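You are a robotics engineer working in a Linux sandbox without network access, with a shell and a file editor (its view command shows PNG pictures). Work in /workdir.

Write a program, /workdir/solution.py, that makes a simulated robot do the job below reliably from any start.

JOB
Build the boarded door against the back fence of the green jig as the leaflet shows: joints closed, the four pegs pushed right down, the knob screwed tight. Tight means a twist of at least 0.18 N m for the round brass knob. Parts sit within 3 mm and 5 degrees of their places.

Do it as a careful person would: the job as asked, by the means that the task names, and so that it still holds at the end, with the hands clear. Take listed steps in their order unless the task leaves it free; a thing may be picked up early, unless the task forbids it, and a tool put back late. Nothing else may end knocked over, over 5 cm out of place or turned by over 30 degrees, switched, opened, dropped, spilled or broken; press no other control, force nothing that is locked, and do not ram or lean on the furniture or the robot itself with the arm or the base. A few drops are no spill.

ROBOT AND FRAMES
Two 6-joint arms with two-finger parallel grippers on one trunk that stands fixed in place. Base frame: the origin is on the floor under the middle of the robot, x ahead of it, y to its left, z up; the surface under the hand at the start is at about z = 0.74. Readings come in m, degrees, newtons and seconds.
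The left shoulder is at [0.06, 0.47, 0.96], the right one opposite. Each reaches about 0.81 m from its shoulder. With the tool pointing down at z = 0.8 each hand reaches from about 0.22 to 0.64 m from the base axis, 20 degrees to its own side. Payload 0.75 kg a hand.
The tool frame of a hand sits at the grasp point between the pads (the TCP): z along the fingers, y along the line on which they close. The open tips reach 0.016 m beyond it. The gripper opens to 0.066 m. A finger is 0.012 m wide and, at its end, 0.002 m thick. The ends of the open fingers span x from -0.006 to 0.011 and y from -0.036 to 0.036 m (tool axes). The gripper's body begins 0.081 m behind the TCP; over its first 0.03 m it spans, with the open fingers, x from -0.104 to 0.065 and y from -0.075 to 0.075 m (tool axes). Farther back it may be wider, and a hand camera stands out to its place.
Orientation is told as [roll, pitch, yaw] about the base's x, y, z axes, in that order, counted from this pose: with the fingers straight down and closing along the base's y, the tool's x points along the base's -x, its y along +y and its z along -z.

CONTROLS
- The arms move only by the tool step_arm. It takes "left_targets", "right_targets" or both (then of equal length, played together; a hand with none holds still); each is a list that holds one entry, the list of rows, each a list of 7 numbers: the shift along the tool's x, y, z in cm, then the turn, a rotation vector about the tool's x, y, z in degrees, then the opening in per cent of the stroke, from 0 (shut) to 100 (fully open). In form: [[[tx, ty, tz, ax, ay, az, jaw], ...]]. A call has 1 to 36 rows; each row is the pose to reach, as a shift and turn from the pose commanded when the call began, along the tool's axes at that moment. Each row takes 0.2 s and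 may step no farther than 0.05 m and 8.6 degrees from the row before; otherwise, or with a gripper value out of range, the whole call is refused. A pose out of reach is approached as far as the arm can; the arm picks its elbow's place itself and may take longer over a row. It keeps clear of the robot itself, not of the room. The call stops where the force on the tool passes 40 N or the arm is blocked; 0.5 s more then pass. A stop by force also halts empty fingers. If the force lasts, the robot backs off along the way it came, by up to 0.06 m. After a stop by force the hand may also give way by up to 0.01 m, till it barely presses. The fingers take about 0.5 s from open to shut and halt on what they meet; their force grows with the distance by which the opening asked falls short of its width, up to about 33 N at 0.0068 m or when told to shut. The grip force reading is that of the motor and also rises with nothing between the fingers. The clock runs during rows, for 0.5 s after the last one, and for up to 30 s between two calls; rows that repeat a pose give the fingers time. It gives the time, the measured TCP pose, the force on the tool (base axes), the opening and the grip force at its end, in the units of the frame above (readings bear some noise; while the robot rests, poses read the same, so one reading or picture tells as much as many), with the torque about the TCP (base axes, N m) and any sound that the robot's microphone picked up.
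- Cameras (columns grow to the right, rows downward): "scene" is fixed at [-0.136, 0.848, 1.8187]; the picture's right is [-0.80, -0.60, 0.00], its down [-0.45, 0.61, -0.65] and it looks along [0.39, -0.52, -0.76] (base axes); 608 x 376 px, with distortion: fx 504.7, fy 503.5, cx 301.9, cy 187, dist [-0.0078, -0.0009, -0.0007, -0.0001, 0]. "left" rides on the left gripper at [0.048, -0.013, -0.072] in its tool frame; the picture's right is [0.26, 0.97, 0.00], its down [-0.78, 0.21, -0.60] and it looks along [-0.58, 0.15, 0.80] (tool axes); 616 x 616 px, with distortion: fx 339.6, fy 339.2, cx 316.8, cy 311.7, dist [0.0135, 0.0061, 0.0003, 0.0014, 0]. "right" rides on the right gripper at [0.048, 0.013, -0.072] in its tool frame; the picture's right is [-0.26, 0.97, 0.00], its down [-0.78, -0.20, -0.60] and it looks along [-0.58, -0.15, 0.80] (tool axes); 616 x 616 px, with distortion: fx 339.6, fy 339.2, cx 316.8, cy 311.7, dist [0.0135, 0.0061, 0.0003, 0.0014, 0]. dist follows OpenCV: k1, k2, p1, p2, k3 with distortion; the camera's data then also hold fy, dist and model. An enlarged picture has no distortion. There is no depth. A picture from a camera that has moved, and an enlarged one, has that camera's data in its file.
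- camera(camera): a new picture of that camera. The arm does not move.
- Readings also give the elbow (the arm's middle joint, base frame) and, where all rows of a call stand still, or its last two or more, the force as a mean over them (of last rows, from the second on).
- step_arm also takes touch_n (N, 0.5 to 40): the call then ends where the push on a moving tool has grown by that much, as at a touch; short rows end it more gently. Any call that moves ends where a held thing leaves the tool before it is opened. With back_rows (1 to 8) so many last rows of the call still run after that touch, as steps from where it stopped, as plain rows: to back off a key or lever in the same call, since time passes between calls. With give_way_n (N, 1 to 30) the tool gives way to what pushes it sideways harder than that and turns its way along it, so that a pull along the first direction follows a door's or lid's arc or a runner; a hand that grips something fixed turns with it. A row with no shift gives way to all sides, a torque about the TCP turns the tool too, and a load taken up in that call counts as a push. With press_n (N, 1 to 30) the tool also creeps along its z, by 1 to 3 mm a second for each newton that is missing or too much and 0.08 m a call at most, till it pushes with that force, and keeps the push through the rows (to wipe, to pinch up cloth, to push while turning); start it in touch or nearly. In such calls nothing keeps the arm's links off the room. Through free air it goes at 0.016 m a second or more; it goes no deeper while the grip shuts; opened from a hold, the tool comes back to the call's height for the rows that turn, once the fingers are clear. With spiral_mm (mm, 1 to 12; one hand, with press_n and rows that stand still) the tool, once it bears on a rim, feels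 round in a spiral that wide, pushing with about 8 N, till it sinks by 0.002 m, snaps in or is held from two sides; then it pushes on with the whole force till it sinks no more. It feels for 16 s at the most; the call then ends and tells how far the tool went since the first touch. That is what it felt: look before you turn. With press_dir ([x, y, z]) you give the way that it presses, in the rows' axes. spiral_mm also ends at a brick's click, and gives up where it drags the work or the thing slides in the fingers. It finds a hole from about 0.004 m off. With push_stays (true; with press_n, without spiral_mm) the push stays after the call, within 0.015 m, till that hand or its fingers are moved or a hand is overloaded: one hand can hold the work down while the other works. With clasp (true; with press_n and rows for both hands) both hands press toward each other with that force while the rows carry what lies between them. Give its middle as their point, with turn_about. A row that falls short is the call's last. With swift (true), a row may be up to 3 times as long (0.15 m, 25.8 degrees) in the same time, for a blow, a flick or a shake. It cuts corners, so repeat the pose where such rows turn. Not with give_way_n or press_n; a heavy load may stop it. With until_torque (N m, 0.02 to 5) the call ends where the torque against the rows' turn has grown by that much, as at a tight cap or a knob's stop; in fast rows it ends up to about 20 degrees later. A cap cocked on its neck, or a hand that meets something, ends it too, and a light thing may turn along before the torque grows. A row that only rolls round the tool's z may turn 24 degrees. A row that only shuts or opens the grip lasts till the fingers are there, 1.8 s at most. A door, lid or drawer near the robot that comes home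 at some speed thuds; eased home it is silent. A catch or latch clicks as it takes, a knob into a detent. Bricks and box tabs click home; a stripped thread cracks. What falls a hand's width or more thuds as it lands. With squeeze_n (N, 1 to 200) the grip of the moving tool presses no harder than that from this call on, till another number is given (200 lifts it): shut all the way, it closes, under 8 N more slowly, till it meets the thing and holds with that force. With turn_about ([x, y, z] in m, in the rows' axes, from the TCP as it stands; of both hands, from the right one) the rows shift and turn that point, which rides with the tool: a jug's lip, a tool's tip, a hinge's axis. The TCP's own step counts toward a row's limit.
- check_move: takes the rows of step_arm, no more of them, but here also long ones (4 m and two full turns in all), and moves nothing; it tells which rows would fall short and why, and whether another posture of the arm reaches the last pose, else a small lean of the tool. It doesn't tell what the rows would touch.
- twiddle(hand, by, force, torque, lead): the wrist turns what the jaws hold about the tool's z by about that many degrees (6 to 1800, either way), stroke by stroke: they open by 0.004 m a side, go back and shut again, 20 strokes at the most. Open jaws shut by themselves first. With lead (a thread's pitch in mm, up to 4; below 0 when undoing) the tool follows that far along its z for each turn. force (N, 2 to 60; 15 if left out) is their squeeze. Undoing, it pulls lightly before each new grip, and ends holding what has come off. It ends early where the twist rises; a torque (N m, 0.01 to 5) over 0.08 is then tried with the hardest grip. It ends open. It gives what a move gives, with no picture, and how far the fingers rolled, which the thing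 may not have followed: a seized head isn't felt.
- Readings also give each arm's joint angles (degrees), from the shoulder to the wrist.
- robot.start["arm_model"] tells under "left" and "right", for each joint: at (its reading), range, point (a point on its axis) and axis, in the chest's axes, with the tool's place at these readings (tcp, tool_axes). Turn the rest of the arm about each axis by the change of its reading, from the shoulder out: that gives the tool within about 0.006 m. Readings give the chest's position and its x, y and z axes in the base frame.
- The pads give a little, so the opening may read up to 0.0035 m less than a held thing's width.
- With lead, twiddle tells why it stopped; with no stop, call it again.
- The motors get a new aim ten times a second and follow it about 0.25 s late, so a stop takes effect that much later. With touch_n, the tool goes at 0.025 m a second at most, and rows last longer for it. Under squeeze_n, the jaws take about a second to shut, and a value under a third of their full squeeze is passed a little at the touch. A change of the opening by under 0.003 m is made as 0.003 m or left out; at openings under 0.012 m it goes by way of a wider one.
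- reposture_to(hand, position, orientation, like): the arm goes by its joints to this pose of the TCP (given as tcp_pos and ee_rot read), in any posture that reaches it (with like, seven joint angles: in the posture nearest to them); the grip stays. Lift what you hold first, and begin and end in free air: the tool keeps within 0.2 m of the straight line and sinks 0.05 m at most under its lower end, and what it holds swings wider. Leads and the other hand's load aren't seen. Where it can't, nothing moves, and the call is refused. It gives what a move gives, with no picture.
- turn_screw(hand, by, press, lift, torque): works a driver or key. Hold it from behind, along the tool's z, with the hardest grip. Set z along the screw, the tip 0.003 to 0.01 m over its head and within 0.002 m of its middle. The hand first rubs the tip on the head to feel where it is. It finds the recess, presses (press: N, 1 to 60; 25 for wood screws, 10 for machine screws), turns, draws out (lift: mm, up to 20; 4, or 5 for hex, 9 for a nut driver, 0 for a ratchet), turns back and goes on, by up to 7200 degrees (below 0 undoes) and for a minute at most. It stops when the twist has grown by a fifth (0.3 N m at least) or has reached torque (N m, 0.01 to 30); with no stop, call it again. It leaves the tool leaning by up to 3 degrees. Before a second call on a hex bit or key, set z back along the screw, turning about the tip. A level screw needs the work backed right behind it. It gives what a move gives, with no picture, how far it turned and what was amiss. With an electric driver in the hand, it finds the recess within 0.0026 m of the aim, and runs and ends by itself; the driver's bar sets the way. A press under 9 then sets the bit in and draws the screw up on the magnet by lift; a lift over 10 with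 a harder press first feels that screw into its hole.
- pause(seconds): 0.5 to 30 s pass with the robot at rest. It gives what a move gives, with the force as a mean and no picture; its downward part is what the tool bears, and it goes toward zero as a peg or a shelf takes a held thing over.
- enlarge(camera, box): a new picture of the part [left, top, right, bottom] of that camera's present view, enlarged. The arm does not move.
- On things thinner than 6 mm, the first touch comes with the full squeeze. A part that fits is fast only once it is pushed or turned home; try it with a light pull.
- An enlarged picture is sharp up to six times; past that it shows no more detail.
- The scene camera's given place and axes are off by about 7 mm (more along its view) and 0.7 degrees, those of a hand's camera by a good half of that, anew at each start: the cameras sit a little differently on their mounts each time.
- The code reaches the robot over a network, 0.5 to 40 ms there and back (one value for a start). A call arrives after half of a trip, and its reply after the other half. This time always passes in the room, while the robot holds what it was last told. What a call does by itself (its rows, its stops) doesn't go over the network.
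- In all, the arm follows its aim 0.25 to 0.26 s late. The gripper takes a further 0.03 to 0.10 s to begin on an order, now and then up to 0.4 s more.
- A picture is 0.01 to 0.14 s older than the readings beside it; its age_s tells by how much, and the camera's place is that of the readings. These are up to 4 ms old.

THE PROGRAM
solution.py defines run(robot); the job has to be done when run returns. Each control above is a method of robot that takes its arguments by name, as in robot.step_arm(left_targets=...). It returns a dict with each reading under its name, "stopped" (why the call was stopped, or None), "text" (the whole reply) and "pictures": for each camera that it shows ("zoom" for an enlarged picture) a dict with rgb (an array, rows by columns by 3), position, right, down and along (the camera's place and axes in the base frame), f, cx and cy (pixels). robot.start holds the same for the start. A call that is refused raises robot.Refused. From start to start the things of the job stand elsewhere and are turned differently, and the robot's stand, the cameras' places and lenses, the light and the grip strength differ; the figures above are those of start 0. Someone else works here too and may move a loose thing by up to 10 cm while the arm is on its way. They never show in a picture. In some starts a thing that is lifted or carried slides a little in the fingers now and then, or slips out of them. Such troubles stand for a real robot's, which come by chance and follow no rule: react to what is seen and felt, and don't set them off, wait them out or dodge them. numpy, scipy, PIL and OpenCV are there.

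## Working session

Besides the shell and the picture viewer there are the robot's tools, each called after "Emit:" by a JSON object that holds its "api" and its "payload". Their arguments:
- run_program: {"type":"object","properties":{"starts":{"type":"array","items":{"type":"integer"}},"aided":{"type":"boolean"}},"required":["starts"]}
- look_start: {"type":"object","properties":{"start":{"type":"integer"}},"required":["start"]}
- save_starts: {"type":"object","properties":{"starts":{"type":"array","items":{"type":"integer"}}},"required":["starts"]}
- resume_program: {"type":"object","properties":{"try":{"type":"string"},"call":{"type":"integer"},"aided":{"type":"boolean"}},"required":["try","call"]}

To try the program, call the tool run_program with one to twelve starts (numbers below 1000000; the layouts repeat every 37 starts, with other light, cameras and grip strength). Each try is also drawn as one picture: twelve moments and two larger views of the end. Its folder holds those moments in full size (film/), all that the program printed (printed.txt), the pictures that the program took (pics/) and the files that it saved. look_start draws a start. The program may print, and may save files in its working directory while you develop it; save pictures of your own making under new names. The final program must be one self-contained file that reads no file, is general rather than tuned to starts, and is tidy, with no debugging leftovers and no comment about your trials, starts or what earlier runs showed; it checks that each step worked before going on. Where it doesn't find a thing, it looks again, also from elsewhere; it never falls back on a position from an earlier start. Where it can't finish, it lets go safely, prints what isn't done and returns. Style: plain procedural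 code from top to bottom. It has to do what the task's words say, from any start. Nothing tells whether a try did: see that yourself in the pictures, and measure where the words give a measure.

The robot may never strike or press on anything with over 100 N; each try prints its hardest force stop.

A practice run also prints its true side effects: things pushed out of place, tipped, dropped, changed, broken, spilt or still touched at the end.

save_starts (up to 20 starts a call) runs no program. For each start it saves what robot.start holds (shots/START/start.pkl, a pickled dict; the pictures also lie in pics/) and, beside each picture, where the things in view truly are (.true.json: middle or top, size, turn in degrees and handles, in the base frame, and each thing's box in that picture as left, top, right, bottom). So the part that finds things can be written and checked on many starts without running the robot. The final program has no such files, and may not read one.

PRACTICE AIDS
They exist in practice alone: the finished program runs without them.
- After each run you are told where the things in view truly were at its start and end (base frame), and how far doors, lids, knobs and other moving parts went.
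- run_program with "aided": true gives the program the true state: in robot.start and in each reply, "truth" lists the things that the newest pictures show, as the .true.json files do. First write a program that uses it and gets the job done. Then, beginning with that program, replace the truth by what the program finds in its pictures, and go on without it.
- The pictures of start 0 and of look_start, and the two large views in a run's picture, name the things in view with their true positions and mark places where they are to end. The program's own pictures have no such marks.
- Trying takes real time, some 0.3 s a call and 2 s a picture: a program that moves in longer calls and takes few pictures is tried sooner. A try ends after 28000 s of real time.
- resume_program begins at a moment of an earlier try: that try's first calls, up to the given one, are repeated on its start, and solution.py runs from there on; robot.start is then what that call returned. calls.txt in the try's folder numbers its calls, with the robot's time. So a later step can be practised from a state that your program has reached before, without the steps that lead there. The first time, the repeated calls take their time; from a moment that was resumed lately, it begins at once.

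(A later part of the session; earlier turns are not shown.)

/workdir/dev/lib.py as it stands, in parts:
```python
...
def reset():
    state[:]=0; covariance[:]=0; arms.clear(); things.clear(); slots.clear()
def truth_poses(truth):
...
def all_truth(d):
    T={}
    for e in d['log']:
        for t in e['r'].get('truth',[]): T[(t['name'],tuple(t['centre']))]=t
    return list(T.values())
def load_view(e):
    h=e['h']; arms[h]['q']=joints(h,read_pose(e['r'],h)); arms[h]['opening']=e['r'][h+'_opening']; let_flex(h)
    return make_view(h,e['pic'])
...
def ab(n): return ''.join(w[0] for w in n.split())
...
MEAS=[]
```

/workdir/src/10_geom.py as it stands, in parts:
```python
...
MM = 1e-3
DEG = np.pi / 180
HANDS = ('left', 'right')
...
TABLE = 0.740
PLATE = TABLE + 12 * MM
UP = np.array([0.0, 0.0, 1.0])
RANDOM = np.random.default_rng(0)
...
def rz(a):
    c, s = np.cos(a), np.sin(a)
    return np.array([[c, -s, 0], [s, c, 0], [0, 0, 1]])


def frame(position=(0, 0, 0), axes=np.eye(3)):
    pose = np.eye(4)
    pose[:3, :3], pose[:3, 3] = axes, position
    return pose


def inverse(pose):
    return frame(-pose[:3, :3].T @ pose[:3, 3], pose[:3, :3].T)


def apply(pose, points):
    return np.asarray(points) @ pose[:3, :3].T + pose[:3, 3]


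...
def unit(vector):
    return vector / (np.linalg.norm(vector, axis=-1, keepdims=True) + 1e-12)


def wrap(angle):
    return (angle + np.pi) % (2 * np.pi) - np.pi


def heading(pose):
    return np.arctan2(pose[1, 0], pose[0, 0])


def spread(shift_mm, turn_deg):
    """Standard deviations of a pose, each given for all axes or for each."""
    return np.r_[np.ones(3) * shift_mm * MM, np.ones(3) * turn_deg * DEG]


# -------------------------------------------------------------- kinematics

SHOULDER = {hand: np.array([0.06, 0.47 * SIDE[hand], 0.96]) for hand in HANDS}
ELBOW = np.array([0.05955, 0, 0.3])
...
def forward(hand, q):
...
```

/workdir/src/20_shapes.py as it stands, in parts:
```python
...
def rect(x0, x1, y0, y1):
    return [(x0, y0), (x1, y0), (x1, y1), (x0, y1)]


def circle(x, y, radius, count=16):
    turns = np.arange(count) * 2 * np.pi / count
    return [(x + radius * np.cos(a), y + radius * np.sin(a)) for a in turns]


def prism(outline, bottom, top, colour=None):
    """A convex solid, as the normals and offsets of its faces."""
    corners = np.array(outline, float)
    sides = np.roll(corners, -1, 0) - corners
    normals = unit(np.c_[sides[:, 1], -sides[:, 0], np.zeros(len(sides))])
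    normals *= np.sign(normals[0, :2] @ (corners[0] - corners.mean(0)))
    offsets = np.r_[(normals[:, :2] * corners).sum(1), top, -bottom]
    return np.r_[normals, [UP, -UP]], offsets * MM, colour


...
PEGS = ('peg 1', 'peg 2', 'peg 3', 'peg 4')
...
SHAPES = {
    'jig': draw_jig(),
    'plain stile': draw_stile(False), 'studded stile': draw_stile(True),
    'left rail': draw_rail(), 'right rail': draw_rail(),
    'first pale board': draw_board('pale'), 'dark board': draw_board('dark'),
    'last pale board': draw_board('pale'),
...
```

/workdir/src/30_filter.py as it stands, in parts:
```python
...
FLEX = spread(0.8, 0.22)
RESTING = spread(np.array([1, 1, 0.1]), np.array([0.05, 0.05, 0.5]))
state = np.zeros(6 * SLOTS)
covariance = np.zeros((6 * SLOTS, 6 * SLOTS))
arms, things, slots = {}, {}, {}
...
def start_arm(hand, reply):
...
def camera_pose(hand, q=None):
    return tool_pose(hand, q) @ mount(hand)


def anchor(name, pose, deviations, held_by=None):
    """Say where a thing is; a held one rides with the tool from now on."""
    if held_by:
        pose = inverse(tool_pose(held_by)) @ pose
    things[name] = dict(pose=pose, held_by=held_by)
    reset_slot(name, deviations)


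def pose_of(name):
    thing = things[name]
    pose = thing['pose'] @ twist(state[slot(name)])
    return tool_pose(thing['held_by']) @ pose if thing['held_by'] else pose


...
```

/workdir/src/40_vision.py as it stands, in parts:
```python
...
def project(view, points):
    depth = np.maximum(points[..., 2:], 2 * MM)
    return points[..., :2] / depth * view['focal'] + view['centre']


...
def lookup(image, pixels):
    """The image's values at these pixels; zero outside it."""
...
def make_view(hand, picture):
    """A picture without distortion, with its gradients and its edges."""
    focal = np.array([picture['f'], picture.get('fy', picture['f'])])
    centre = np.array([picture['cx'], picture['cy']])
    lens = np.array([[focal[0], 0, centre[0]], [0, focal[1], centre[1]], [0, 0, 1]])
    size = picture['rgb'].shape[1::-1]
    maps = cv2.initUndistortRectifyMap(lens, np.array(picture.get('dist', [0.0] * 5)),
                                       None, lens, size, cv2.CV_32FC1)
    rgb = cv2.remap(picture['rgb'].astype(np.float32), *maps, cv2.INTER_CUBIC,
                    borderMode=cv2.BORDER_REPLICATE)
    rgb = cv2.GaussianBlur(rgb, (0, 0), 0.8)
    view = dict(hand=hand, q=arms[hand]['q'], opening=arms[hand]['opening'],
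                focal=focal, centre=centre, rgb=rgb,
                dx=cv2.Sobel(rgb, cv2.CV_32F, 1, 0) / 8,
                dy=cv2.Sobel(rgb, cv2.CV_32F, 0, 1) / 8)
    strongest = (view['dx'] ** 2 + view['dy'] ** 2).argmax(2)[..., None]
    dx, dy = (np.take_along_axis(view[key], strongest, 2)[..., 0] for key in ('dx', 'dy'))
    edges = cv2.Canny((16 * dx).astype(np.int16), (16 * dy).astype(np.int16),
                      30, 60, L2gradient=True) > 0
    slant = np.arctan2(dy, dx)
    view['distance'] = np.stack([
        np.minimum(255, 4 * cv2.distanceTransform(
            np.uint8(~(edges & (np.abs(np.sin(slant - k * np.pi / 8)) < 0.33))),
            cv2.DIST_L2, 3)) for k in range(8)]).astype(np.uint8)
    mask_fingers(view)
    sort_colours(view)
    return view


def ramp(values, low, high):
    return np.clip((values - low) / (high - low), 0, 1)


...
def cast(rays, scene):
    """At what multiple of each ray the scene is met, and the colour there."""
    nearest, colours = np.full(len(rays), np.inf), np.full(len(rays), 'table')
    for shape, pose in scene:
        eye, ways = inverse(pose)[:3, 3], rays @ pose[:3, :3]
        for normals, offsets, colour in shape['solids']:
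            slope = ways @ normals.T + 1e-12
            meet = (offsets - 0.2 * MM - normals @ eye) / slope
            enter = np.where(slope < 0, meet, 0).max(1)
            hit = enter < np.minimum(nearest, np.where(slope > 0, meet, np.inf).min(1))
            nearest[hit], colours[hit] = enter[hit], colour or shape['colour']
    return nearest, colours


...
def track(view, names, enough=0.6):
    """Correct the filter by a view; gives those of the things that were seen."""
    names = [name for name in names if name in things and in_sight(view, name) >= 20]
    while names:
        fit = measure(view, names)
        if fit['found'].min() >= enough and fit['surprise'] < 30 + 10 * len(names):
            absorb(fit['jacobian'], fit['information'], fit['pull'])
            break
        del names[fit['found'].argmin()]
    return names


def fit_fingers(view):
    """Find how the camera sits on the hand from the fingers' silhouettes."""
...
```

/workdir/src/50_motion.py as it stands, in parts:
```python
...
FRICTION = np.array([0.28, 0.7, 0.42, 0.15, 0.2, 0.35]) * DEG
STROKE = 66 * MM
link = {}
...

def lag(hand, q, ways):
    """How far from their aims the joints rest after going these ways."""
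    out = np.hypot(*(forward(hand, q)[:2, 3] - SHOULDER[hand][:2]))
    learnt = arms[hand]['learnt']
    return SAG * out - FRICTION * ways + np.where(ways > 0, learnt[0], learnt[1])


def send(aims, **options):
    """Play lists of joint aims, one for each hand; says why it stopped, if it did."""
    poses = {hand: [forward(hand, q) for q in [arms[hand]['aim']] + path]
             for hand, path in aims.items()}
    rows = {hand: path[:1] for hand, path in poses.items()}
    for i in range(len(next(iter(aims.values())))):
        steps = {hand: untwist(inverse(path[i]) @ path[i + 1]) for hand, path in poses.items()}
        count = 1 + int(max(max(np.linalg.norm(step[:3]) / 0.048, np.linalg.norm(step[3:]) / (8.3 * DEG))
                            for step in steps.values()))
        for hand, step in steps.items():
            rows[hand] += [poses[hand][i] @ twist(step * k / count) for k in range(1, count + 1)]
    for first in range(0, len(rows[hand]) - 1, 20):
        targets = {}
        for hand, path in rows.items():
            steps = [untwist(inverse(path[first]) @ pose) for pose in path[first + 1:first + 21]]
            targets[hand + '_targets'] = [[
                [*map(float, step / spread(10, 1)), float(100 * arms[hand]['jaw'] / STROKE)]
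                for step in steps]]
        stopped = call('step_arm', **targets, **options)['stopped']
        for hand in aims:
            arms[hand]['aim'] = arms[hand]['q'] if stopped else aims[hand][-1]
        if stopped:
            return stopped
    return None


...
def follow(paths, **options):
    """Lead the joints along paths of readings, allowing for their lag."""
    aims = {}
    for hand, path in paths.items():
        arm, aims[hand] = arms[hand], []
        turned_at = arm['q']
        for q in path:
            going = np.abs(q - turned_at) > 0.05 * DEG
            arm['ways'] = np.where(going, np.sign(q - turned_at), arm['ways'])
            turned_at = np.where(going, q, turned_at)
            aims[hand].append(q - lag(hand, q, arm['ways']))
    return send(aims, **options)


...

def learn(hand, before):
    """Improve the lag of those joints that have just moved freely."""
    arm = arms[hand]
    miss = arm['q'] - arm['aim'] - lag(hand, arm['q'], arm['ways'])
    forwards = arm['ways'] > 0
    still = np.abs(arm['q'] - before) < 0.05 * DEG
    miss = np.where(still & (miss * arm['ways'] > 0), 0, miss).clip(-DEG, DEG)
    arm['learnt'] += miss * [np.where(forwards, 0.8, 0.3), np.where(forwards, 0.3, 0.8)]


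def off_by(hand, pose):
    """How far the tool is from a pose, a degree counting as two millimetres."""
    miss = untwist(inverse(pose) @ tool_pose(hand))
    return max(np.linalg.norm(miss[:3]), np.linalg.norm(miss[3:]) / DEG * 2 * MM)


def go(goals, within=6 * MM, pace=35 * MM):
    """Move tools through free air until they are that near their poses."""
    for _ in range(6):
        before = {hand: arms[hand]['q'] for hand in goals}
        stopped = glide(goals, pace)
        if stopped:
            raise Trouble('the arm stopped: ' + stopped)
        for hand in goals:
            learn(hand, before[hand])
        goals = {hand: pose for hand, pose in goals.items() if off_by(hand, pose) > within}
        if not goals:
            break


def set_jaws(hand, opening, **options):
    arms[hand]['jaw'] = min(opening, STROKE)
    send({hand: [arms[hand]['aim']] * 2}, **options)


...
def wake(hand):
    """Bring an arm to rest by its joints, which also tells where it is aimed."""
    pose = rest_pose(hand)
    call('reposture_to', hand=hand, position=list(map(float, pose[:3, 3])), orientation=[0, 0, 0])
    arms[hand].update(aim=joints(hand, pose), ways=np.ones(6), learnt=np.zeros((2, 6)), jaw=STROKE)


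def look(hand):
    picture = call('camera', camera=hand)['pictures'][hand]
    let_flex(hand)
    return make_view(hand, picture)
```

```bash
cd /workdir && python3 - <<'E'
s=open('src/50_motion.py').read()
a=s.index('SAG = '); b=s.index('STROKE =')
s=s[:a]+"JOINT_SLACK = np.array([0.04, 0.04, 0.06, 0.1, 0.1, 0.25]) * DEG\n"+s[b:]
a=s.index('def lag('); b=s.index('def send(')
s=s[:a]+'''def lag(hand, q, ways):
    """How far from their aims the joints rest after going these ways (0: still)."""
    pose = forward(hand, q)
    out = np.hypot(*(pose[:2, 3] - SHOULDER[hand][:2]))
    lean = pose[:2, 2] @ [np.cos(q[0]), np.sin(q[0])]
    sag = np.array([0, 2.35 * out, 0.55, 0, 0.5 * lean, 0]) * DEG
    friction = np.array([0.28, 1.5 * out, 0.48, 0.13, 0.2, 0.36]) * DEG
    learnt = arms[hand]['learnt']
    return sag + learnt[0] - ways * (friction + learnt[1])


'''+s[b:]
s=s.replace('''        turned_at = arm['q']
        for q in path:
            going = np.abs(q - turned_at) > 0.05 * DEG''','''        arm['ways'], turned_at = np.zeros(6), arm['q']
        for q in path:
            going = np.abs(q - turned_at) > JOINT_SLACK''')
a=s.index('def learn('); b=s.index('def off_by(')
s=s[:a]+'''def learn(hand):
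    """Improve the sag and friction of those joints that have just moved freely."""
    arm = arms[hand]
    miss = (arm['q'] - arm['aim'] - lag(hand, arm['q'], arm['ways'])).clip(-DEG, DEG)
    arm['learnt'] += [0.3 * miss * arm['ways'] ** 2, -0.12 * miss * arm['ways']]


'''+s[b:]
s=s.replace("        before = {hand: arms[hand]['q'] for hand in goals}\n","").replace("learn(hand, before[hand])","learn(hand)")
s=s.replace("    for _ in range(6):\n        stopped = glide","    for _ in range(8):\n        stopped = glide")
s=s.replace('''    send({hand: [arms[hand]['aim']] * 2}, **options)''','''    follow({hand: [arms[hand]['q']] * 2}, **options)''')
s=s.replace("ways=np.ones(6), ","")
s=s.replace("    return make_view(hand, picture)\n","    view = arms[hand]['view'] = make_view(hand, picture)\n    return view\n")
open('src/50_motion.py','w').write(s)

s=open('src/20_shapes.py').read()
s=s.replace('''    """A convex solid, as the normals and offsets of its faces."""''','''    """A convex solid: the normals and offsets of its faces, and its corners."""''')
s=s.replace("    return np.r_[normals, [UP, -UP]], offsets * MM, colour","    return dict(normals=np.r_[normals, [UP, -UP]], offsets=offsets * MM, colour=colour,\n                corners=np.c_[corners, np.full(len(corners), top)] * MM)")
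open('src/20_shapes.py','w').write(s)
s=open('src/40_vision.py').read()
s=s.replace('''        for normals, offsets, colour in shape['solids']:
            slope = ways @ normals.T + 1e-12
            meet = (offsets - 0.2 * MM - normals @ eye) / slope''','''        for solid in shape['solids']:
            slope = ways @ solid['normals'].T + 1e-12
            meet = (solid['offsets'] - 0.2 * MM - solid['normals'] @ eye) / slope''').replace("colour or shape['colour']","solid['colour'] or shape['colour']")
s=s.replace('''        del names[fit['found'].argmin()]
''','''        del names[fit['found'].argmin()]
    view['camera'] = camera_pose(view['hand'], view['q'])
''')
s=s.replace("focal=focal, centre=centre, rgb=rgb,","camera=camera_pose(hand), focal=focal, centre=centre, rgb=rgb,")
open('src/40_vision.py','w').write(s)
E
cat > src/60_search.py <<'E'
# ------------------------------------------------------------ finding things

CELL = 2 * MM
CORNER = np.array([0.14, -0.76])
CELLS = CORNER + CELL * np.dstack(np.mgrid[:360, :780])


def colour_at(views, colour, points):
    """From -1 to 1: do the views show that colour at these points?  0 if unseen."""
    total = weight = 0
    for view in views:
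        seen = apply(inverse(view['camera']), points)
        pixels = project(view, seen)
        steep = (view['camera'][2, 3] - points[..., 2]) / np.linalg.norm(seen, axis=-1)
        share = lookup(view['clear'], pixels) * ramp(steep, 0.3, 0.8) * (seen[..., 2] > 0.03)
        total = total + share * (2 * lookup(view[colour], pixels) - 1)
        weight = weight + share
    return total / np.maximum(weight, 0.5)


def footprint(image, shape, pose, origin):
    """Paint a shape, as seen from above, into an image of cells."""
    for solid in shape['solids']:
        corners = (apply(pose, solid['corners'])[:, :2] - origin) / CELL
        cv2.fillConvexPoly(image, (16 * corners[:, ::-1]).round().astype(np.int32), 1, shift=4)
    return image


def grown(image, cells):
    return cv2.dilate(image, cv2.getStructuringElement(cv2.MORPH_ELLIPSE, (2 * cells + 1,) * 2))


def chart(views, colour, height):
    """The table from above: where that colour is, apart from the known things."""
    cells = np.dstack([CELLS, np.full(CELLS.shape[:2], height)])
    known = np.zeros(CELLS.shape[:2], np.uint8)
    for name in things:
        if not things[name]['held_by']:
            solids = [solid for solid in SHAPES[name]['solids']
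                      if colour == (solid['colour'] or SHAPES[name]['colour'])
                      or solid['colour'] == 'fence']
            footprint(known, dict(solids=solids), pose_of(name), CORNER)
    known = grown(known, 2)
    if 'jig' in things:
        known |= np.abs(CELLS[..., 1] - pose_of('jig')[1, 3]) > 0.62
    return np.where(known, -1, colour_at(views, colour, cells)).astype(np.float32)


def best_place(picture, shape, yaws):
    """The merit, place and yaw at which a shape's footprint fits a chart best."""
    half = int(np.linalg.norm(shape['size'][:2]) / CELL) + 8
    found = []
    for yaw in yaws:
        inside = footprint(np.zeros((2 * half + 1,) * 2, np.float32), shape,
                           frame(axes=rz(yaw)), -half * CELL)
        rim = grown(inside, 7) - grown(inside, 2)
        merit = cv2.filter2D(picture, -1, inside / inside.sum() - 0.6 * rim / rim.sum())
        cell = np.unravel_index(merit.argmax(), merit.shape)
        found.append((merit[cell], *CELLS[cell], yaw))
    return max(found)


def ground_under(point):
    """The height of the plate or the table, whichever is under that point."""
    x, y, _ = apply(inverse(pose_of('jig')), point)
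    return PLATE if -260 * MM < x < 0 and abs(y) < 151 * MM else TABLE


def spot(views, name):
    """Find a thing that lies flat somewhere in these views."""
    things.pop(name, None)
    shape = SHAPES[name]
    picture = chart(views, shape['colour'], TABLE + shape['size'][2])
    merit, x, y, yaw = best_place(picture, shape, np.arange(0, 180, 4) * DEG)
    for height in (ground_under([x, y, 0]),):
        picture = chart(views, shape['colour'], height + shape['size'][2])
        merit, x, y, yaw = best_place(picture, shape, yaw + np.arange(-4, 5) * DEG)
    if merit > 1.1:
        anchor(name, frame([x, y, height], rz(yaw)), lying(4, 2))
    return merit > 1.1


def spot_peg(views, name):
    """Find a peg that stands, leans or lies somewhere in these views."""
    things.pop(name, None)
    dot = dict(size=np.zeros(3), solids=[prism(circle(0, 0, 2.5), 0, 1)])
    found = [(*best_place(chart(views, 'dark', TABLE + rise), dot, [0])[:3], rise)
             for rise in np.array([26, 16, 5]) * MM]
    merit, x, y, _ = max(found, key=lambda place: place[0] + 8 * place[3])
    ground = ground_under([x, y, 0])
    count = 6000
    tilt = np.where(RANDOM.random(count) < 0.2, 0, RANDOM.uniform(20, 100, count).clip(0, 90)) * DEG
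    bearing = RANDOM.uniform(0, 2 * np.pi, count)
    axes = np.c_[np.sin(tilt) * np.cos(bearing), np.sin(tilt) * np.sin(bearing), np.cos(tilt)]
    feet = np.c_[[x, y] + RANDOM.normal(0, 2 * MM, (count, 2)), ground + 5 * MM * np.sin(tilt)]
    feet[:, :2] -= axes[:, :2] * RANDOM.uniform(0, 36 * MM, (count, 1))
    sunk = np.zeros(count, bool)
    if 'peg block' in things:
        within = np.abs(apply(inverse(pose_of('peg block')), feet))[:, :2]
        sunk = (within < SHAPES['peg block']['size'][:2] / 2).all(1)
    feet[sunk, 2] += 6 * MM
    marks = np.array([5, 10, 15, 20, 25, 29, 33, 44]) * MM
    dark = colour_at(views, 'dark', feet[:, None] + marks[:, None] * axes[:, None])
    dark[sunk, :2] = np.where(tilt[sunk, None] == 0, 0.8, -1)
    merit = dark[:, :-1].mean(1) - 0.1 * dark[:, -1] + 0.15 * (tilt == 0)
    best = np.argsort(-merit)[:8]
    best = best[(tilt[best] == 0) == (tilt[best[0]] == 0)]
    if merit[best[0]] > 0.55:
        doubt = lying(2.5, 0) if tilt[best[0]] == 0 else spread(3, np.array([8, 8, 0]))
        anchor(name, frame(feet[best].mean(0), turn_between(UP, unit(axes[best].mean(0)))), doubt)
    return merit[best[0]] > 0.55


def spot_jig(view):
    things.pop('jig', None)
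    plate = dict(SHAPES['jig'], solids=[prism(rect(-260, 0, -140, 140), 0, 1)])
    _, x, y, _ = best_place(chart([view], 'green', PLATE), plate, [0])
    anchor('jig', frame([x, y, PLATE]), lying(25, 2))
    return bool(track(view, ['jig'], 0.65))


E
python3 - <<'E'
s=open('/workdir/src/10_geom.py').read()
s=s.replace('''def spread(''','''def turn_between(start, end):
    """The shortest rotation that takes one unit vector to another."""
    normal = np.cross(start, end)
    angle = np.arctan2(np.linalg.norm(normal), start @ end)
    return Rotation.from_rotvec(angle * unit(normal)).as_matrix()


def spread(''')
s=s.replace('''

# -------------------------------------------------------------- kinematics''','''

def lying(shift_mm, turn_deg):
    """Standard deviations for a thing that lies flat on a known surface."""
    return spread(np.array([shift_mm, shift_mm, 0.1]), np.array([0.05, 0.05, turn_deg]))


# -------------------------------------------------------------- kinematics''')
open('/workdir/src/10_geom.py','w').write(s)
s=open('/workdir/src/30_filter.py').read()
s=s.replace("RESTING = spread(np.array([1, 1, 0.1]), np.array([0.05, 0.05, 0.5]))\n","")
open('/workdir/src/30_filter.py','w').write(s)
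E
cat > dev/t7.py <<'E'
exec(open('/workdir/dev/lib.py').read())
_bp=best_place
def best_place(*a):
    r=_bp(*a); BP.append(r[0]); return r
BP=[]
for k in map(int,sys.argv[1:]):
    reset(); d=pickle.load(open(f'runs/006_start{k}/log.pkl','rb')); s=pickle.load(open(f'shots/{k}/start.pkl','rb'))
    for h in HANDS: start_arm(h,s)
    TR=all_truth(d); TP=truth_poses(TR); V=[]; t=time.time(); MEAS.clear()
    for i in (2,4,3,5,1,6,0,9,11,10,12,8,13,7):
        v=load_view(d['log'][i]); fit_fingers(v)
        if i==2: spot_jig(v)
        else: track(v,['jig'],.55)
        V.append(v)
    print(k,' '.join(m[2:] for m in MEAS),pose_of('jig')[:2,3]*1e3,'%.0fs'%(time.time()-t)); out=[]
    for n in ('plain stile','studded stile','left rail','right rail','dark board','first pale board','last pale board','peg block','knob block'):
        ok=spot(V,n)
        if not ok: out.append(f'{ab(n)} MISSING {BP[-1]:.2f}'); continue
        T=pose_of(n); m=min((m for m in TP if SHAPES[m]['size'][0]==SHAPES[n]['size'][0]),key=lambda m:np.linalg.norm(TP[m][:2,3]-T[:2,3]))
        out.append('%s %.2f(%.0f,%.0f)'%(ab(n),BP[-1],np.linalg.norm(TP[m][:3,3]-T[:3,3])/MM,wrap(2*(heading(T)-heading(TP[m])))/2/DEG))
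    print('  ',' '.join(out),'%.0fs'%(time.time()-t)); out=[]
    for n in PEGS:
        if not spot_peg(V,n): out.append('MISSING'); continue
        T=pose_of(n); c=apply(T,[0,0,.018]); m=min((x for x in TR if x['name']=='walnut peg'),key=lambda x:np.linalg.norm(c-x['centre']))
        out.append('(%.0f,%.0f) e%.0f tilt %.0f/%d'%(*c[:2]*1e3,np.linalg.norm(c-m['centre'])/MM,np.arccos(min(1,T[2,2]))/DEG,m['tilt']))
    print('  ',' '.join(out),'%.0fs'%(time.time()-t))
E
export OMP_NUM_THREADS=1; (python3 dev/t7.py 1 2 3 5 6 7 >/tmp/o1 2>&1 &  python3 dev/t7.py 10 11 13 16 18 19 > /tmp/o2 2>&1; wait); cat /tmp/o1 /tmp/o2
```

```text
1 0.83 /7 0.81 /6 0.85 /2 0.76 /2 1.00 /4 0.95 /2 0.79 /2 0.76 /5 0.92 /8 0.70 /7 0.89 /0 0.95 /1 [588.48 -19.58] 5s
   ps 1.29(9,2) ss 1.26(7,-0) lr 1.24(10,0) rr 1.15(6,-1) db 1.25(9,1) fpb 1.45(7,1) lpb 1.27(8,1) pb 1.23(15,0) kb MISSING 0.90 17s
   (584,338) e12 tilt 0/0 (680,305) e13 tilt 0/0 (690,272) e12 tilt 0/0 MISSING 21s
2 0.91 /2 0.86 /3 0.82 /1 0.81 /9 0.97 /2 0.92 /1 0.85 /1 0.72 /5 0.88 /2 0.94 /7 0.93 /1 0.91 /0 [538.59 -25.03] 4s
   ps 1.28(2,1) ss 1.20(5,1) lr 1.16(1,1) rr 1.11(6,0) db 1.26(5,0) fpb 1.41(2,-1) lpb 1.29(2,-1) pb 1.15(7,-1) kb MISSING 0.90 15s
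   (823,117) e292 tilt 42/0 (577,276) e5 tilt 0/0 (575,311) e5 tilt 0/0 (572,345) e5 tilt 0/0 19s
3 0.78 /0 0.83 /3 0.76 /2 0.77 /2 0.74 /1 0.89 /3 0.90 /2 0.82 /4 0.94 /7 0.68 /0 [541.99 127.9 ] 4s
   ps 1.32(3,0) ss 1.29(4,2) lr 1.22(2,-1) rr 1.15(6,1) db 1.44(1,0) fpb 1.46(3,1) lpb 1.33(4,0) pb 1.31(5,0) kb MISSING 0.91 14s
   (613,341) e4 tilt 0/0 (676,299) e5 tilt 0/0 (552,511) e6 tilt 0/0 (561,478) e5 tilt 0/0 18s
5 0.80 /2 0.83 /3 0.85 /1 0.75 /1 0.91 /2 0.93 /2 0.87 /2 0.88 /3 0.83 /2 0.67 /12 0.63 /6 0.56 /0 [544.47 126.62] 4s
   ps 1.33(4,1) ss 1.25(6,1) lr 1.29(6,-1) rr 1.22(4,1) db 1.45(1,1) fpb 1.46(4,1) lpb 1.34(6,-1) pb 1.36(2,0) kb MISSING 0.87 15s
   (579,320) e8 tilt 0/0 (860,665) e347 tilt 62/0 (863,666) e349 tilt 65/0 (862,665) e348 tilt 62/0 19s
6 0.75 /2 0.87 /3 0.80 /1 0.73 /5 0.91 /1 0.97 /1 0.77 /4 0.83 /4 0.89 /2 0.73 /14 0.77 /1 0.96 /2 [539.72 -77.07] 4s
   ps 1.33(9,1) ss 1.23(2,0) lr 1.24(6,-0) rr 1.23(5,-1) db 1.34(5,1) fpb 1.44(7,-1) lpb 1.42(7,1) pb 1.17(5,0) kb MISSING 0.90 16s
   (563,337) e10 tilt 0/0 (569,303) e10 tilt 0/0 (575,268) e8 tilt 0/0 (579,234) e8 tilt 0/0 20s
7 0.84 /1 0.90 /1 0.94 /0 0.66 /5 0.80 /1 0.86 /1 0.74 /3 0.91 /5 0.95 /2 0.65 /4 0.99 /0 0.88 /1 [591.29  81.83] 4s
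   ps 1.32(6,1) ss 1.30(6,1) lr 1.17(5,-0) rr 1.15(8,0) db 1.34(4,1) fpb 1.48(7,1) lpb 1.37(3,0) pb 1.39(8,0) kb MISSING 0.88 15s
   (658,500) e6 tilt 0/0 (539,450) e6 tilt 0/0 (724,359) e7 tilt 0/0 (826,-185) e547 tilt 55/0 19s
10 0.86 /1 0.71 /2 0.99 /0 0.72 /6 0.82 /0 0.71 /4 0.89 /1 0.84 /1 0.77 /1 0.78 /2 0.94 /0 0.99 /0 [638.26  28.88] 5s
   ps 1.34(2,0) ss 1.37(5,0) lr 1.27(5,0) rr 1.19(4,0) db 1.31(5,-1) fpb 1.37(5,1) lpb 1.26(4,0) pb 1.35(9,1) kb MISSING 0.95 17s
   (680,297) e4 tilt 0/0 (708,362) e4 tilt 0/0 (790,-79) e389 tilt 46/0 (792,-79) e390 tilt 50/0 21s
11 0.75 /5 0.69 /7 0.76 /2 0.73 /7 0.68 /2 0.97 /1 0.74 /5 0.67 /7 0.83 /3 0.71 /3 0.53 /15 [494.39  73.54] 4s
   ps 1.25(6,-1) ss 1.21(9,-1) lr 1.19(8,0) rr 1.17(1,-0) db 1.11(8,0) fpb 1.24(4,-1) lpb MISSING 0.69 pb 1.33(2,-1) kb MISSING 0.79 17s
   (577,282) e8 tilt 0/0 (594,341) e8 tilt 0/0 (828,647) e343 tilt 36/0 (839,648) e353 tilt 53/0 21s
13 0.90 /3 0.86 /3 0.83 /0 0.92 /6 0.99 /4 0.98 /1 0.78 /2 0.65 /2 0.82 /1 0.87 /7 0.98 /1 0.37 /3 [538.57 -22.52] 4s
   ps 1.34(5,0) ss 1.33(7,1) lr 1.17(6,0) rr 1.14(3,0) db 1.24(4,0) fpb 1.33(5,-1) lpb MISSING 0.70 pb 1.22(10,2) kb MISSING 0.86 14s
   (482,276) e5 tilt 0/0 (858,34) e323 tilt 37/0 (869,41) e326 tilt 52/0 (603,334) e8 tilt 0/0 18s
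16 0.80 /1 0.79 /7 1.00 /0 0.71 /3 0.77 /1 0.85 /0 0.82 /2 0.84 /3 0.83 /2 0.65 /1 0.94 /4 0.90 /1 [639.04  28.38] 4s
   ps 1.39(3,0) ss 1.31(6,2) lr 1.34(4,0) rr 1.19(9,-1) db 1.34(9,0) fpb 1.48(5,0) lpb 1.28(6,1) pb 1.27(13,1) kb MISSING 0.97 16s
   (834,-20) e393 tilt 53/0 (837,-16) e390 tilt 48/0 (696,349) e6 tilt 0/0 (844,-14) e390 tilt 68/0 20s
18 0.89 /1 0.87 /8 0.83 /1 0.65 /9 0.89 /1 0.76 /0 0.82 /2 0.76 /1 0.92 /1 0.74 /3 0.91 /1 0.89 /1 [587.82 -22.74] 4s
   ps 1.31(2,1) ss 1.26(13,2) lr 1.25(2,-1) rr MISSING 1.06 db 1.24(7,0) fpb 1.45(4,-0) lpb 1.24(5,1) pb 1.32(13,2) kb MISSING 0.86 15s
   (556,436) e7 tilt 0/0 (805,-57) e401 tilt 50/37 (802,-63) e405 tilt 49/37 (797,-72) e411 tilt 51/37 19s
19 0.90 /1 0.85 /7 0.84 /1 0.76 /13 0.92 /1 0.51 /19 0.79 /4 0.66 /1 0.78 /0 0.95 /7 0.97 /2 0.87 /1 [538.93 -23.85] 4s
   ps MISSING 0.98 ss MISSING 0.98 lr MISSING 0.93 rr MISSING 0.93 db 1.26(8,1) fpb 1.41(3,-1) lpb 1.28(3,0) pb 1.33(7,0) kb MISSING 0.78 15s
   (574,341) e6 tilt 0/0 (688,-145) e366 tilt 24/0 (617,324) e6 tilt 0/0 (693,-181) e402 tilt 32/0 19s
```

```bash
cd /workdir; ls; wc -l src/*.py dev/*.py; cat src/10_geom.py src/20_shapes.py
```

```text
dev
pics
runs
shots
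solution.py
src
start0
  139 src/10_geom.py
  149 src/20_shapes.py
  110 src/30_filter.py
  284 src/40_vision.py
  143 src/50_motion.py
  121 src/60_search.py
   15 dev/a2.py
    7 dev/a3.py
   53 dev/a4.py
   30 dev/a5.py
   16 dev/a6.py
   24 dev/a7.py
   77 dev/a8.py
   36 dev/base0.py
   34 dev/e1.py
   26 dev/e2.py
   29 dev/e3.py
   36 dev/e4.py
   25 dev/kin0.py
   53 dev/lib.py
   15 dev/sheet.py
   23 dev/t1.py
   32 dev/t2.py
   39 dev/t3.py
   13 dev/t4.py
   18 dev/t5.py
   13 dev/t6.py
   26 dev/t7.py
    7 dev/v1.py
  135 dev/vis0.py
   17 dev/x1.py
 1745 total
"""Builds the boarded door in the green jig.

Everything is seen with the two hand cameras.  Edge models of the things are
fitted to the pictures, and one Kalman filter holds the poses of the things
together with the errors of the arms.  Lengths are in metres and angles in
radians, except in the drawings of the parts, which are in millimetres.
"""
import cv2
import numpy as np
from scipy.spatial.transform import Rotation

MM = 1e-3
DEG = np.pi / 180
HANDS = ('left', 'right')
SIDE = {'left': 1, 'right': -1}
TABLE = 0.740
PLATE = TABLE + 12 * MM
UP = np.array([0.0, 0.0, 1.0])
RANDOM = np.random.default_rng(0)


class Trouble(Exception):
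    """A step that could not be done."""


# ---------------------------------------------------------------- geometry

def rx(a):
    c, s = np.cos(a), np.sin(a)
    return np.array([[1, 0, 0], [0, c, -s], [0, s, c]])


def ry(a):
    c, s = np.cos(a), np.sin(a)
    return np.array([[c, 0, s], [0, 1, 0], [-s, 0, c]])


def rz(a):
    c, s = np.cos(a), np.sin(a)
    return np.array([[c, -s, 0], [s, c, 0], [0, 0, 1]])


def frame(position=(0, 0, 0), axes=np.eye(3)):
    pose = np.eye(4)
    pose[:3, :3], pose[:3, 3] = axes, position
    return pose


def inverse(pose):
    return frame(-pose[:3, :3].T @ pose[:3, 3], pose[:3, :3].T)


def apply(pose, points):
    return np.asarray(points) @ pose[:3, :3].T + pose[:3, 3]


def shifted(pose, shift):
    return frame(pose[:3, 3] + shift, pose[:3, :3])


def twist(step):
    """The pose given by a shift and a rotation vector."""
    return frame(step[:3], Rotation.from_rotvec(step[3:]).as_matrix())


def untwist(pose):
    return np.r_[pose[:3, 3], Rotation.from_matrix(pose[:3, :3]).as_rotvec()]


def unit(vector):
    return vector / (np.linalg.norm(vector, axis=-1, keepdims=True) + 1e-12)


def wrap(angle):
    return (angle + np.pi) % (2 * np.pi) - np.pi


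def heading(pose):
    return np.arctan2(pose[1, 0], pose[0, 0])


def turn_between(start, end):
    """The shortest rotation that takes one unit vector to another."""
    normal = np.cross(start, end)
    angle = np.arctan2(np.linalg.norm(normal), start @ end)
    return Rotation.from_rotvec(angle * unit(normal)).as_matrix()


def spread(shift_mm, turn_deg):
    """Standard deviations of a pose, each given for all axes or for each."""
    return np.r_[np.ones(3) * shift_mm * MM, np.ones(3) * turn_deg * DEG]


def lying(shift_mm, turn_deg):
    """Standard deviations for a thing that lies flat on a known surface."""
    return spread(np.array([shift_mm, shift_mm, 0.1]), np.array([0.05, 0.05, turn_deg]))


# -------------------------------------------------------------- kinematics

SHOULDER = {hand: np.array([0.06, 0.47 * SIDE[hand], 0.96]) for hand in HANDS}
ELBOW = np.array([0.05955, 0, 0.3])
UPPER_ARM, FOREARM, WRIST = np.linalg.norm(ELBOW), 0.3, 0.1997
ELBOW_BEND = np.arctan2(ELBOW[0], ELBOW[2])
JOINT_LOW = np.array([-150, -90, 30, -100, 12, -170]) * DEG
JOINT_HIGH = np.array([150, 67, 165, 100, 122, 170]) * DEG
DOWN = np.diag([-1.0, 1.0, -1.0])


def forward(hand, q):
    axes = rz(q[0]) @ ry(q[1])
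    point = SHOULDER[hand] + axes @ ELBOW
    axes = axes @ ry(q[2])
    point = point + FOREARM * axes[:, 2]
    axes = axes @ rz(q[3]) @ ry(q[4]) @ rz(q[5])
    return frame(point + WRIST * axes[:, 2], axes)


def joints(hand, pose):
    """Joint angles for a pose; the arm is straight for one out of reach."""
    wrist = pose[:3, 3] - WRIST * pose[:3, 2] - SHOULDER[hand]
    reach = np.linalg.norm(wrist)
    squares = UPPER_ARM ** 2 - FOREARM ** 2 + reach ** 2
    lift = np.arccos(min(1, squares / (2 * UPPER_ARM * reach)))
    fold = np.arcsin(min(1, UPPER_ARM * np.sin(lift) / FOREARM))
    q0 = np.arctan2(wrist[1], wrist[0])
    q1 = np.arctan2(np.hypot(*wrist[:2]), wrist[2]) - lift - ELBOW_BEND
    q2 = lift + fold + ELBOW_BEND
    rest = (rz(q0) @ ry(q1 + q2)).T @ pose[:3, :3]
    return np.array([q0, q1, q2, np.arctan2(rest[1, 2], rest[0, 2]),
                     np.arccos(np.clip(rest[2, 2], -1, 1)),
                     np.arctan2(rest[2, 1], -rest[2, 0])])


def read_pose(reply, hand):
    turn = Rotation.from_euler('xyz', reply[hand + '_ee_rot'], degrees=True)
    return frame(reply[hand + '_tcp_pos'], turn.as_matrix() @ DOWN)


# --------------------------------------------------- drawings of the things
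# A part has its origin under its middle and its length along x.  Mortises and
# grooves are on its +y side.

def rect(x0, x1, y0, y1):
    return [(x0, y0), (x1, y0), (x1, y1), (x0, y1)]


def circle(x, y, radius, count=16):
    turns = np.arange(count) * 2 * np.pi / count
    return [(x + radius * np.cos(a), y + radius * np.sin(a)) for a in turns]


def prism(outline, bottom, top, colour=None):
    """A convex solid: the normals and offsets of its faces, and its corners."""
    corners = np.array(outline, float)
    sides = np.roll(corners, -1, 0) - corners
    normals = unit(np.c_[sides[:, 1], -sides[:, 0], np.zeros(len(sides))])
    normals *= np.sign(normals[0, :2] @ (corners[0] - corners.mean(0)))
    offsets = np.r_[(normals[:, :2] * corners).sum(1), top, -bottom]
    return dict(normals=np.r_[normals, [UP, -UP]], offsets=offsets * MM, colour=colour,
                corners=np.c_[corners, np.full(len(corners), top)] * MM)


def path(outline, z):
    return [((*a, z), (*b, z)) for a, b in zip(outline, outline[1:])]


def loop(outline, z):
    return path(outline + outline[:1], z)


def posts(outline, bottom, top):
    return [((*corner, bottom), (*corner, top)) for corner in outline]


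def block(outline, bottom, top):
    return (loop(outline, bottom) + loop(outline, top)
            + posts(outline, bottom, top))


def lathe(profile):
    """Points on a convex turned body, given as (radius, height) pairs."""
    return MM * np.array([(*point, z) for radius, z in profile
                          for point in circle(0, 0, radius, 48)])


def along_lines(lines, pitch):
    """Evenly spaced points on straight lines, and the lines' directions."""
    points, ways = [np.zeros((0, 3))], [np.zeros((0, 3))]
    for start, end in np.array(lines, float):
        count = max(1, round(np.linalg.norm(end - start) / pitch))
        shares = (np.arange(count)[:, None] + 0.5) / count
        points.append(start + shares * (end - start))
        ways.append(np.tile(unit(end - start), (count, 1)))
    return np.vstack(points) * MM, np.vstack(ways)


def drawing(colour, size, solids, lines, turned=(), pitch=3):
    points, ways = along_lines(lines, pitch)
    return dict(colour=colour, size=np.array(size) * MM, solids=solids,
                points=points, ways=ways, turned=list(turned))


def draw_stile(studded):
    body = rect(-130, 130, -20, 20)
    lines = block(body, 0, 20)
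    for x in (-110, 110):
        lines += loop(circle(x, 5, 5.25), 20)
        mouth = [(a, 20, z) for a, z in rect(x - 12.5, x + 12.5, 5.5, 14.5)]
        lines += list(zip(mouth, mouth[1:] + mouth[:1]))
    stud = [lathe([(3, 20), (3, 34), (2, 35)])] if studded else []
    return drawing('wood', (260, 40, 20), [prism(body, 0, 20)], lines, stud)


def draw_rail():
    body = rect(-60, 60, -20, 20)
    solids = [prism(body, 0, 20)]
    lines = loop(body, 0) + loop(body, 20) + posts(body[:2], 0, 20)
    lines += path(body[2:], 6.3) + path(body[2:], 13.7)
    for end in (-1, 1):
        tenon = [(end * x, y) for x, y in ((60, -12), (87, -12), (90, -9),
                                           (90, 9), (87, 12), (60, 12))]
        solids.append(prism(tenon, 6.7, 13.3))
        lines += loop(tenon, 13.3) + path(tenon, 6.7)
        lines += loop(circle(end * 75, 0, 5.3), 13.3)
    return drawing('wood', (180, 40, 20), solids, lines)


def draw_board(colour):
    body, top = rect(-89.3, 89.3, -20, 20), rect(-89.3, 89.3, -18, 18)
    lines = loop(body, 0) + posts(body, 0, 14)
    lines += path(body[:2], 14) + path(body[2:], 14)
    lines += path(top[1:3], 16) + path([top[3], top[0]], 16)
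    for end in (-1, 1):
        for z in (7, 13):
            lines += path([(end * 96, -17), (end * 96, 17)], z)
    solids = [prism(body, 0, 14), prism(top, 0, 16),
              prism(rect(-96, 96, -17, 17), 7, 13)]
    return drawing(colour, (192, 40, 16), solids, lines)


def draw_jig():
    """The origin is on the plate, at the middle of the back fence's face."""
    plate, back = rect(-260, 20, -151.5, 151.5), rect(0, 20, -151.5, 151.5)
    solids = [prism(plate, -12, 0), prism(back, 0, 20, 'fence')]
    lines = block(plate, -12, 0) + loop(back, 20) + posts(back, 0, 20)
    lines += path([(0, -131), (0, 131)], 0)
    for side in (-1, 1):
        fence = [(x, side * y) for x, y in ((0, 131), (-116, 131), (-136, 136.5),
                                            (-136, 151.5), (0, 151.5))]
        solids.append(prism(fence, 0, 8, 'fence'))
        lines += path(fence, 8) + path(fence[:4], 0) + posts(fence[2:4], 0, 8)
    return drawing('green', (280, 303, 20), solids, lines, pitch=4)


def draw_stand(length, width):
    body = rect(-length / 2, length / 2, -width / 2, width / 2)
    return drawing('green', (length, width, 18), [prism(body, 0, 18)],
                   block(body, 0, 18))


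# The corners of a finger at its tip and 40 mm behind it, in the tool's axes.
FINGER_TIP = MM * np.array([(-1.34, 0.17, 16), (8.29, 0.17, 16),
                            (8.29, 1.97, 16), (-1.34, 1.97, 16)])
FINGER_ROOT = MM * np.array([(-15.3, 3.94, -24), (17.5, 4.32, -24),
                             (16.59, 18.84, -24), (-15.3, 12, -24)])


def finger(opening, side, share):
    """The section of a finger at that share of the way from tip to root."""
    corners = FINGER_TIP + share * (FINGER_ROOT - FINGER_TIP)
    return (corners + [0, 0.49 * opening, 0]) * [1, side, 1]


PEGS = ('peg 1', 'peg 2', 'peg 3', 'peg 4')
PEG = drawing('dark', (10, 10, 36), [prism(circle(0, 0, 4.6, 8), 1, 35)], [],
              [lathe([(4, 0), (5, 1), (5, 35), (4, 36)])])
SHAPES = {
    'jig': draw_jig(),
    'plain stile': draw_stile(False), 'studded stile': draw_stile(True),
    'left rail': draw_rail(), 'right rail': draw_rail(),
    'first pale board': draw_board('pale'), 'dark board': draw_board('dark'),
    'last pale board': draw_board('pale'),
    'peg block': draw_stand(136, 40), 'knob block': draw_stand(116, 48),
    **{name: PEG for name in PEGS},
}
```

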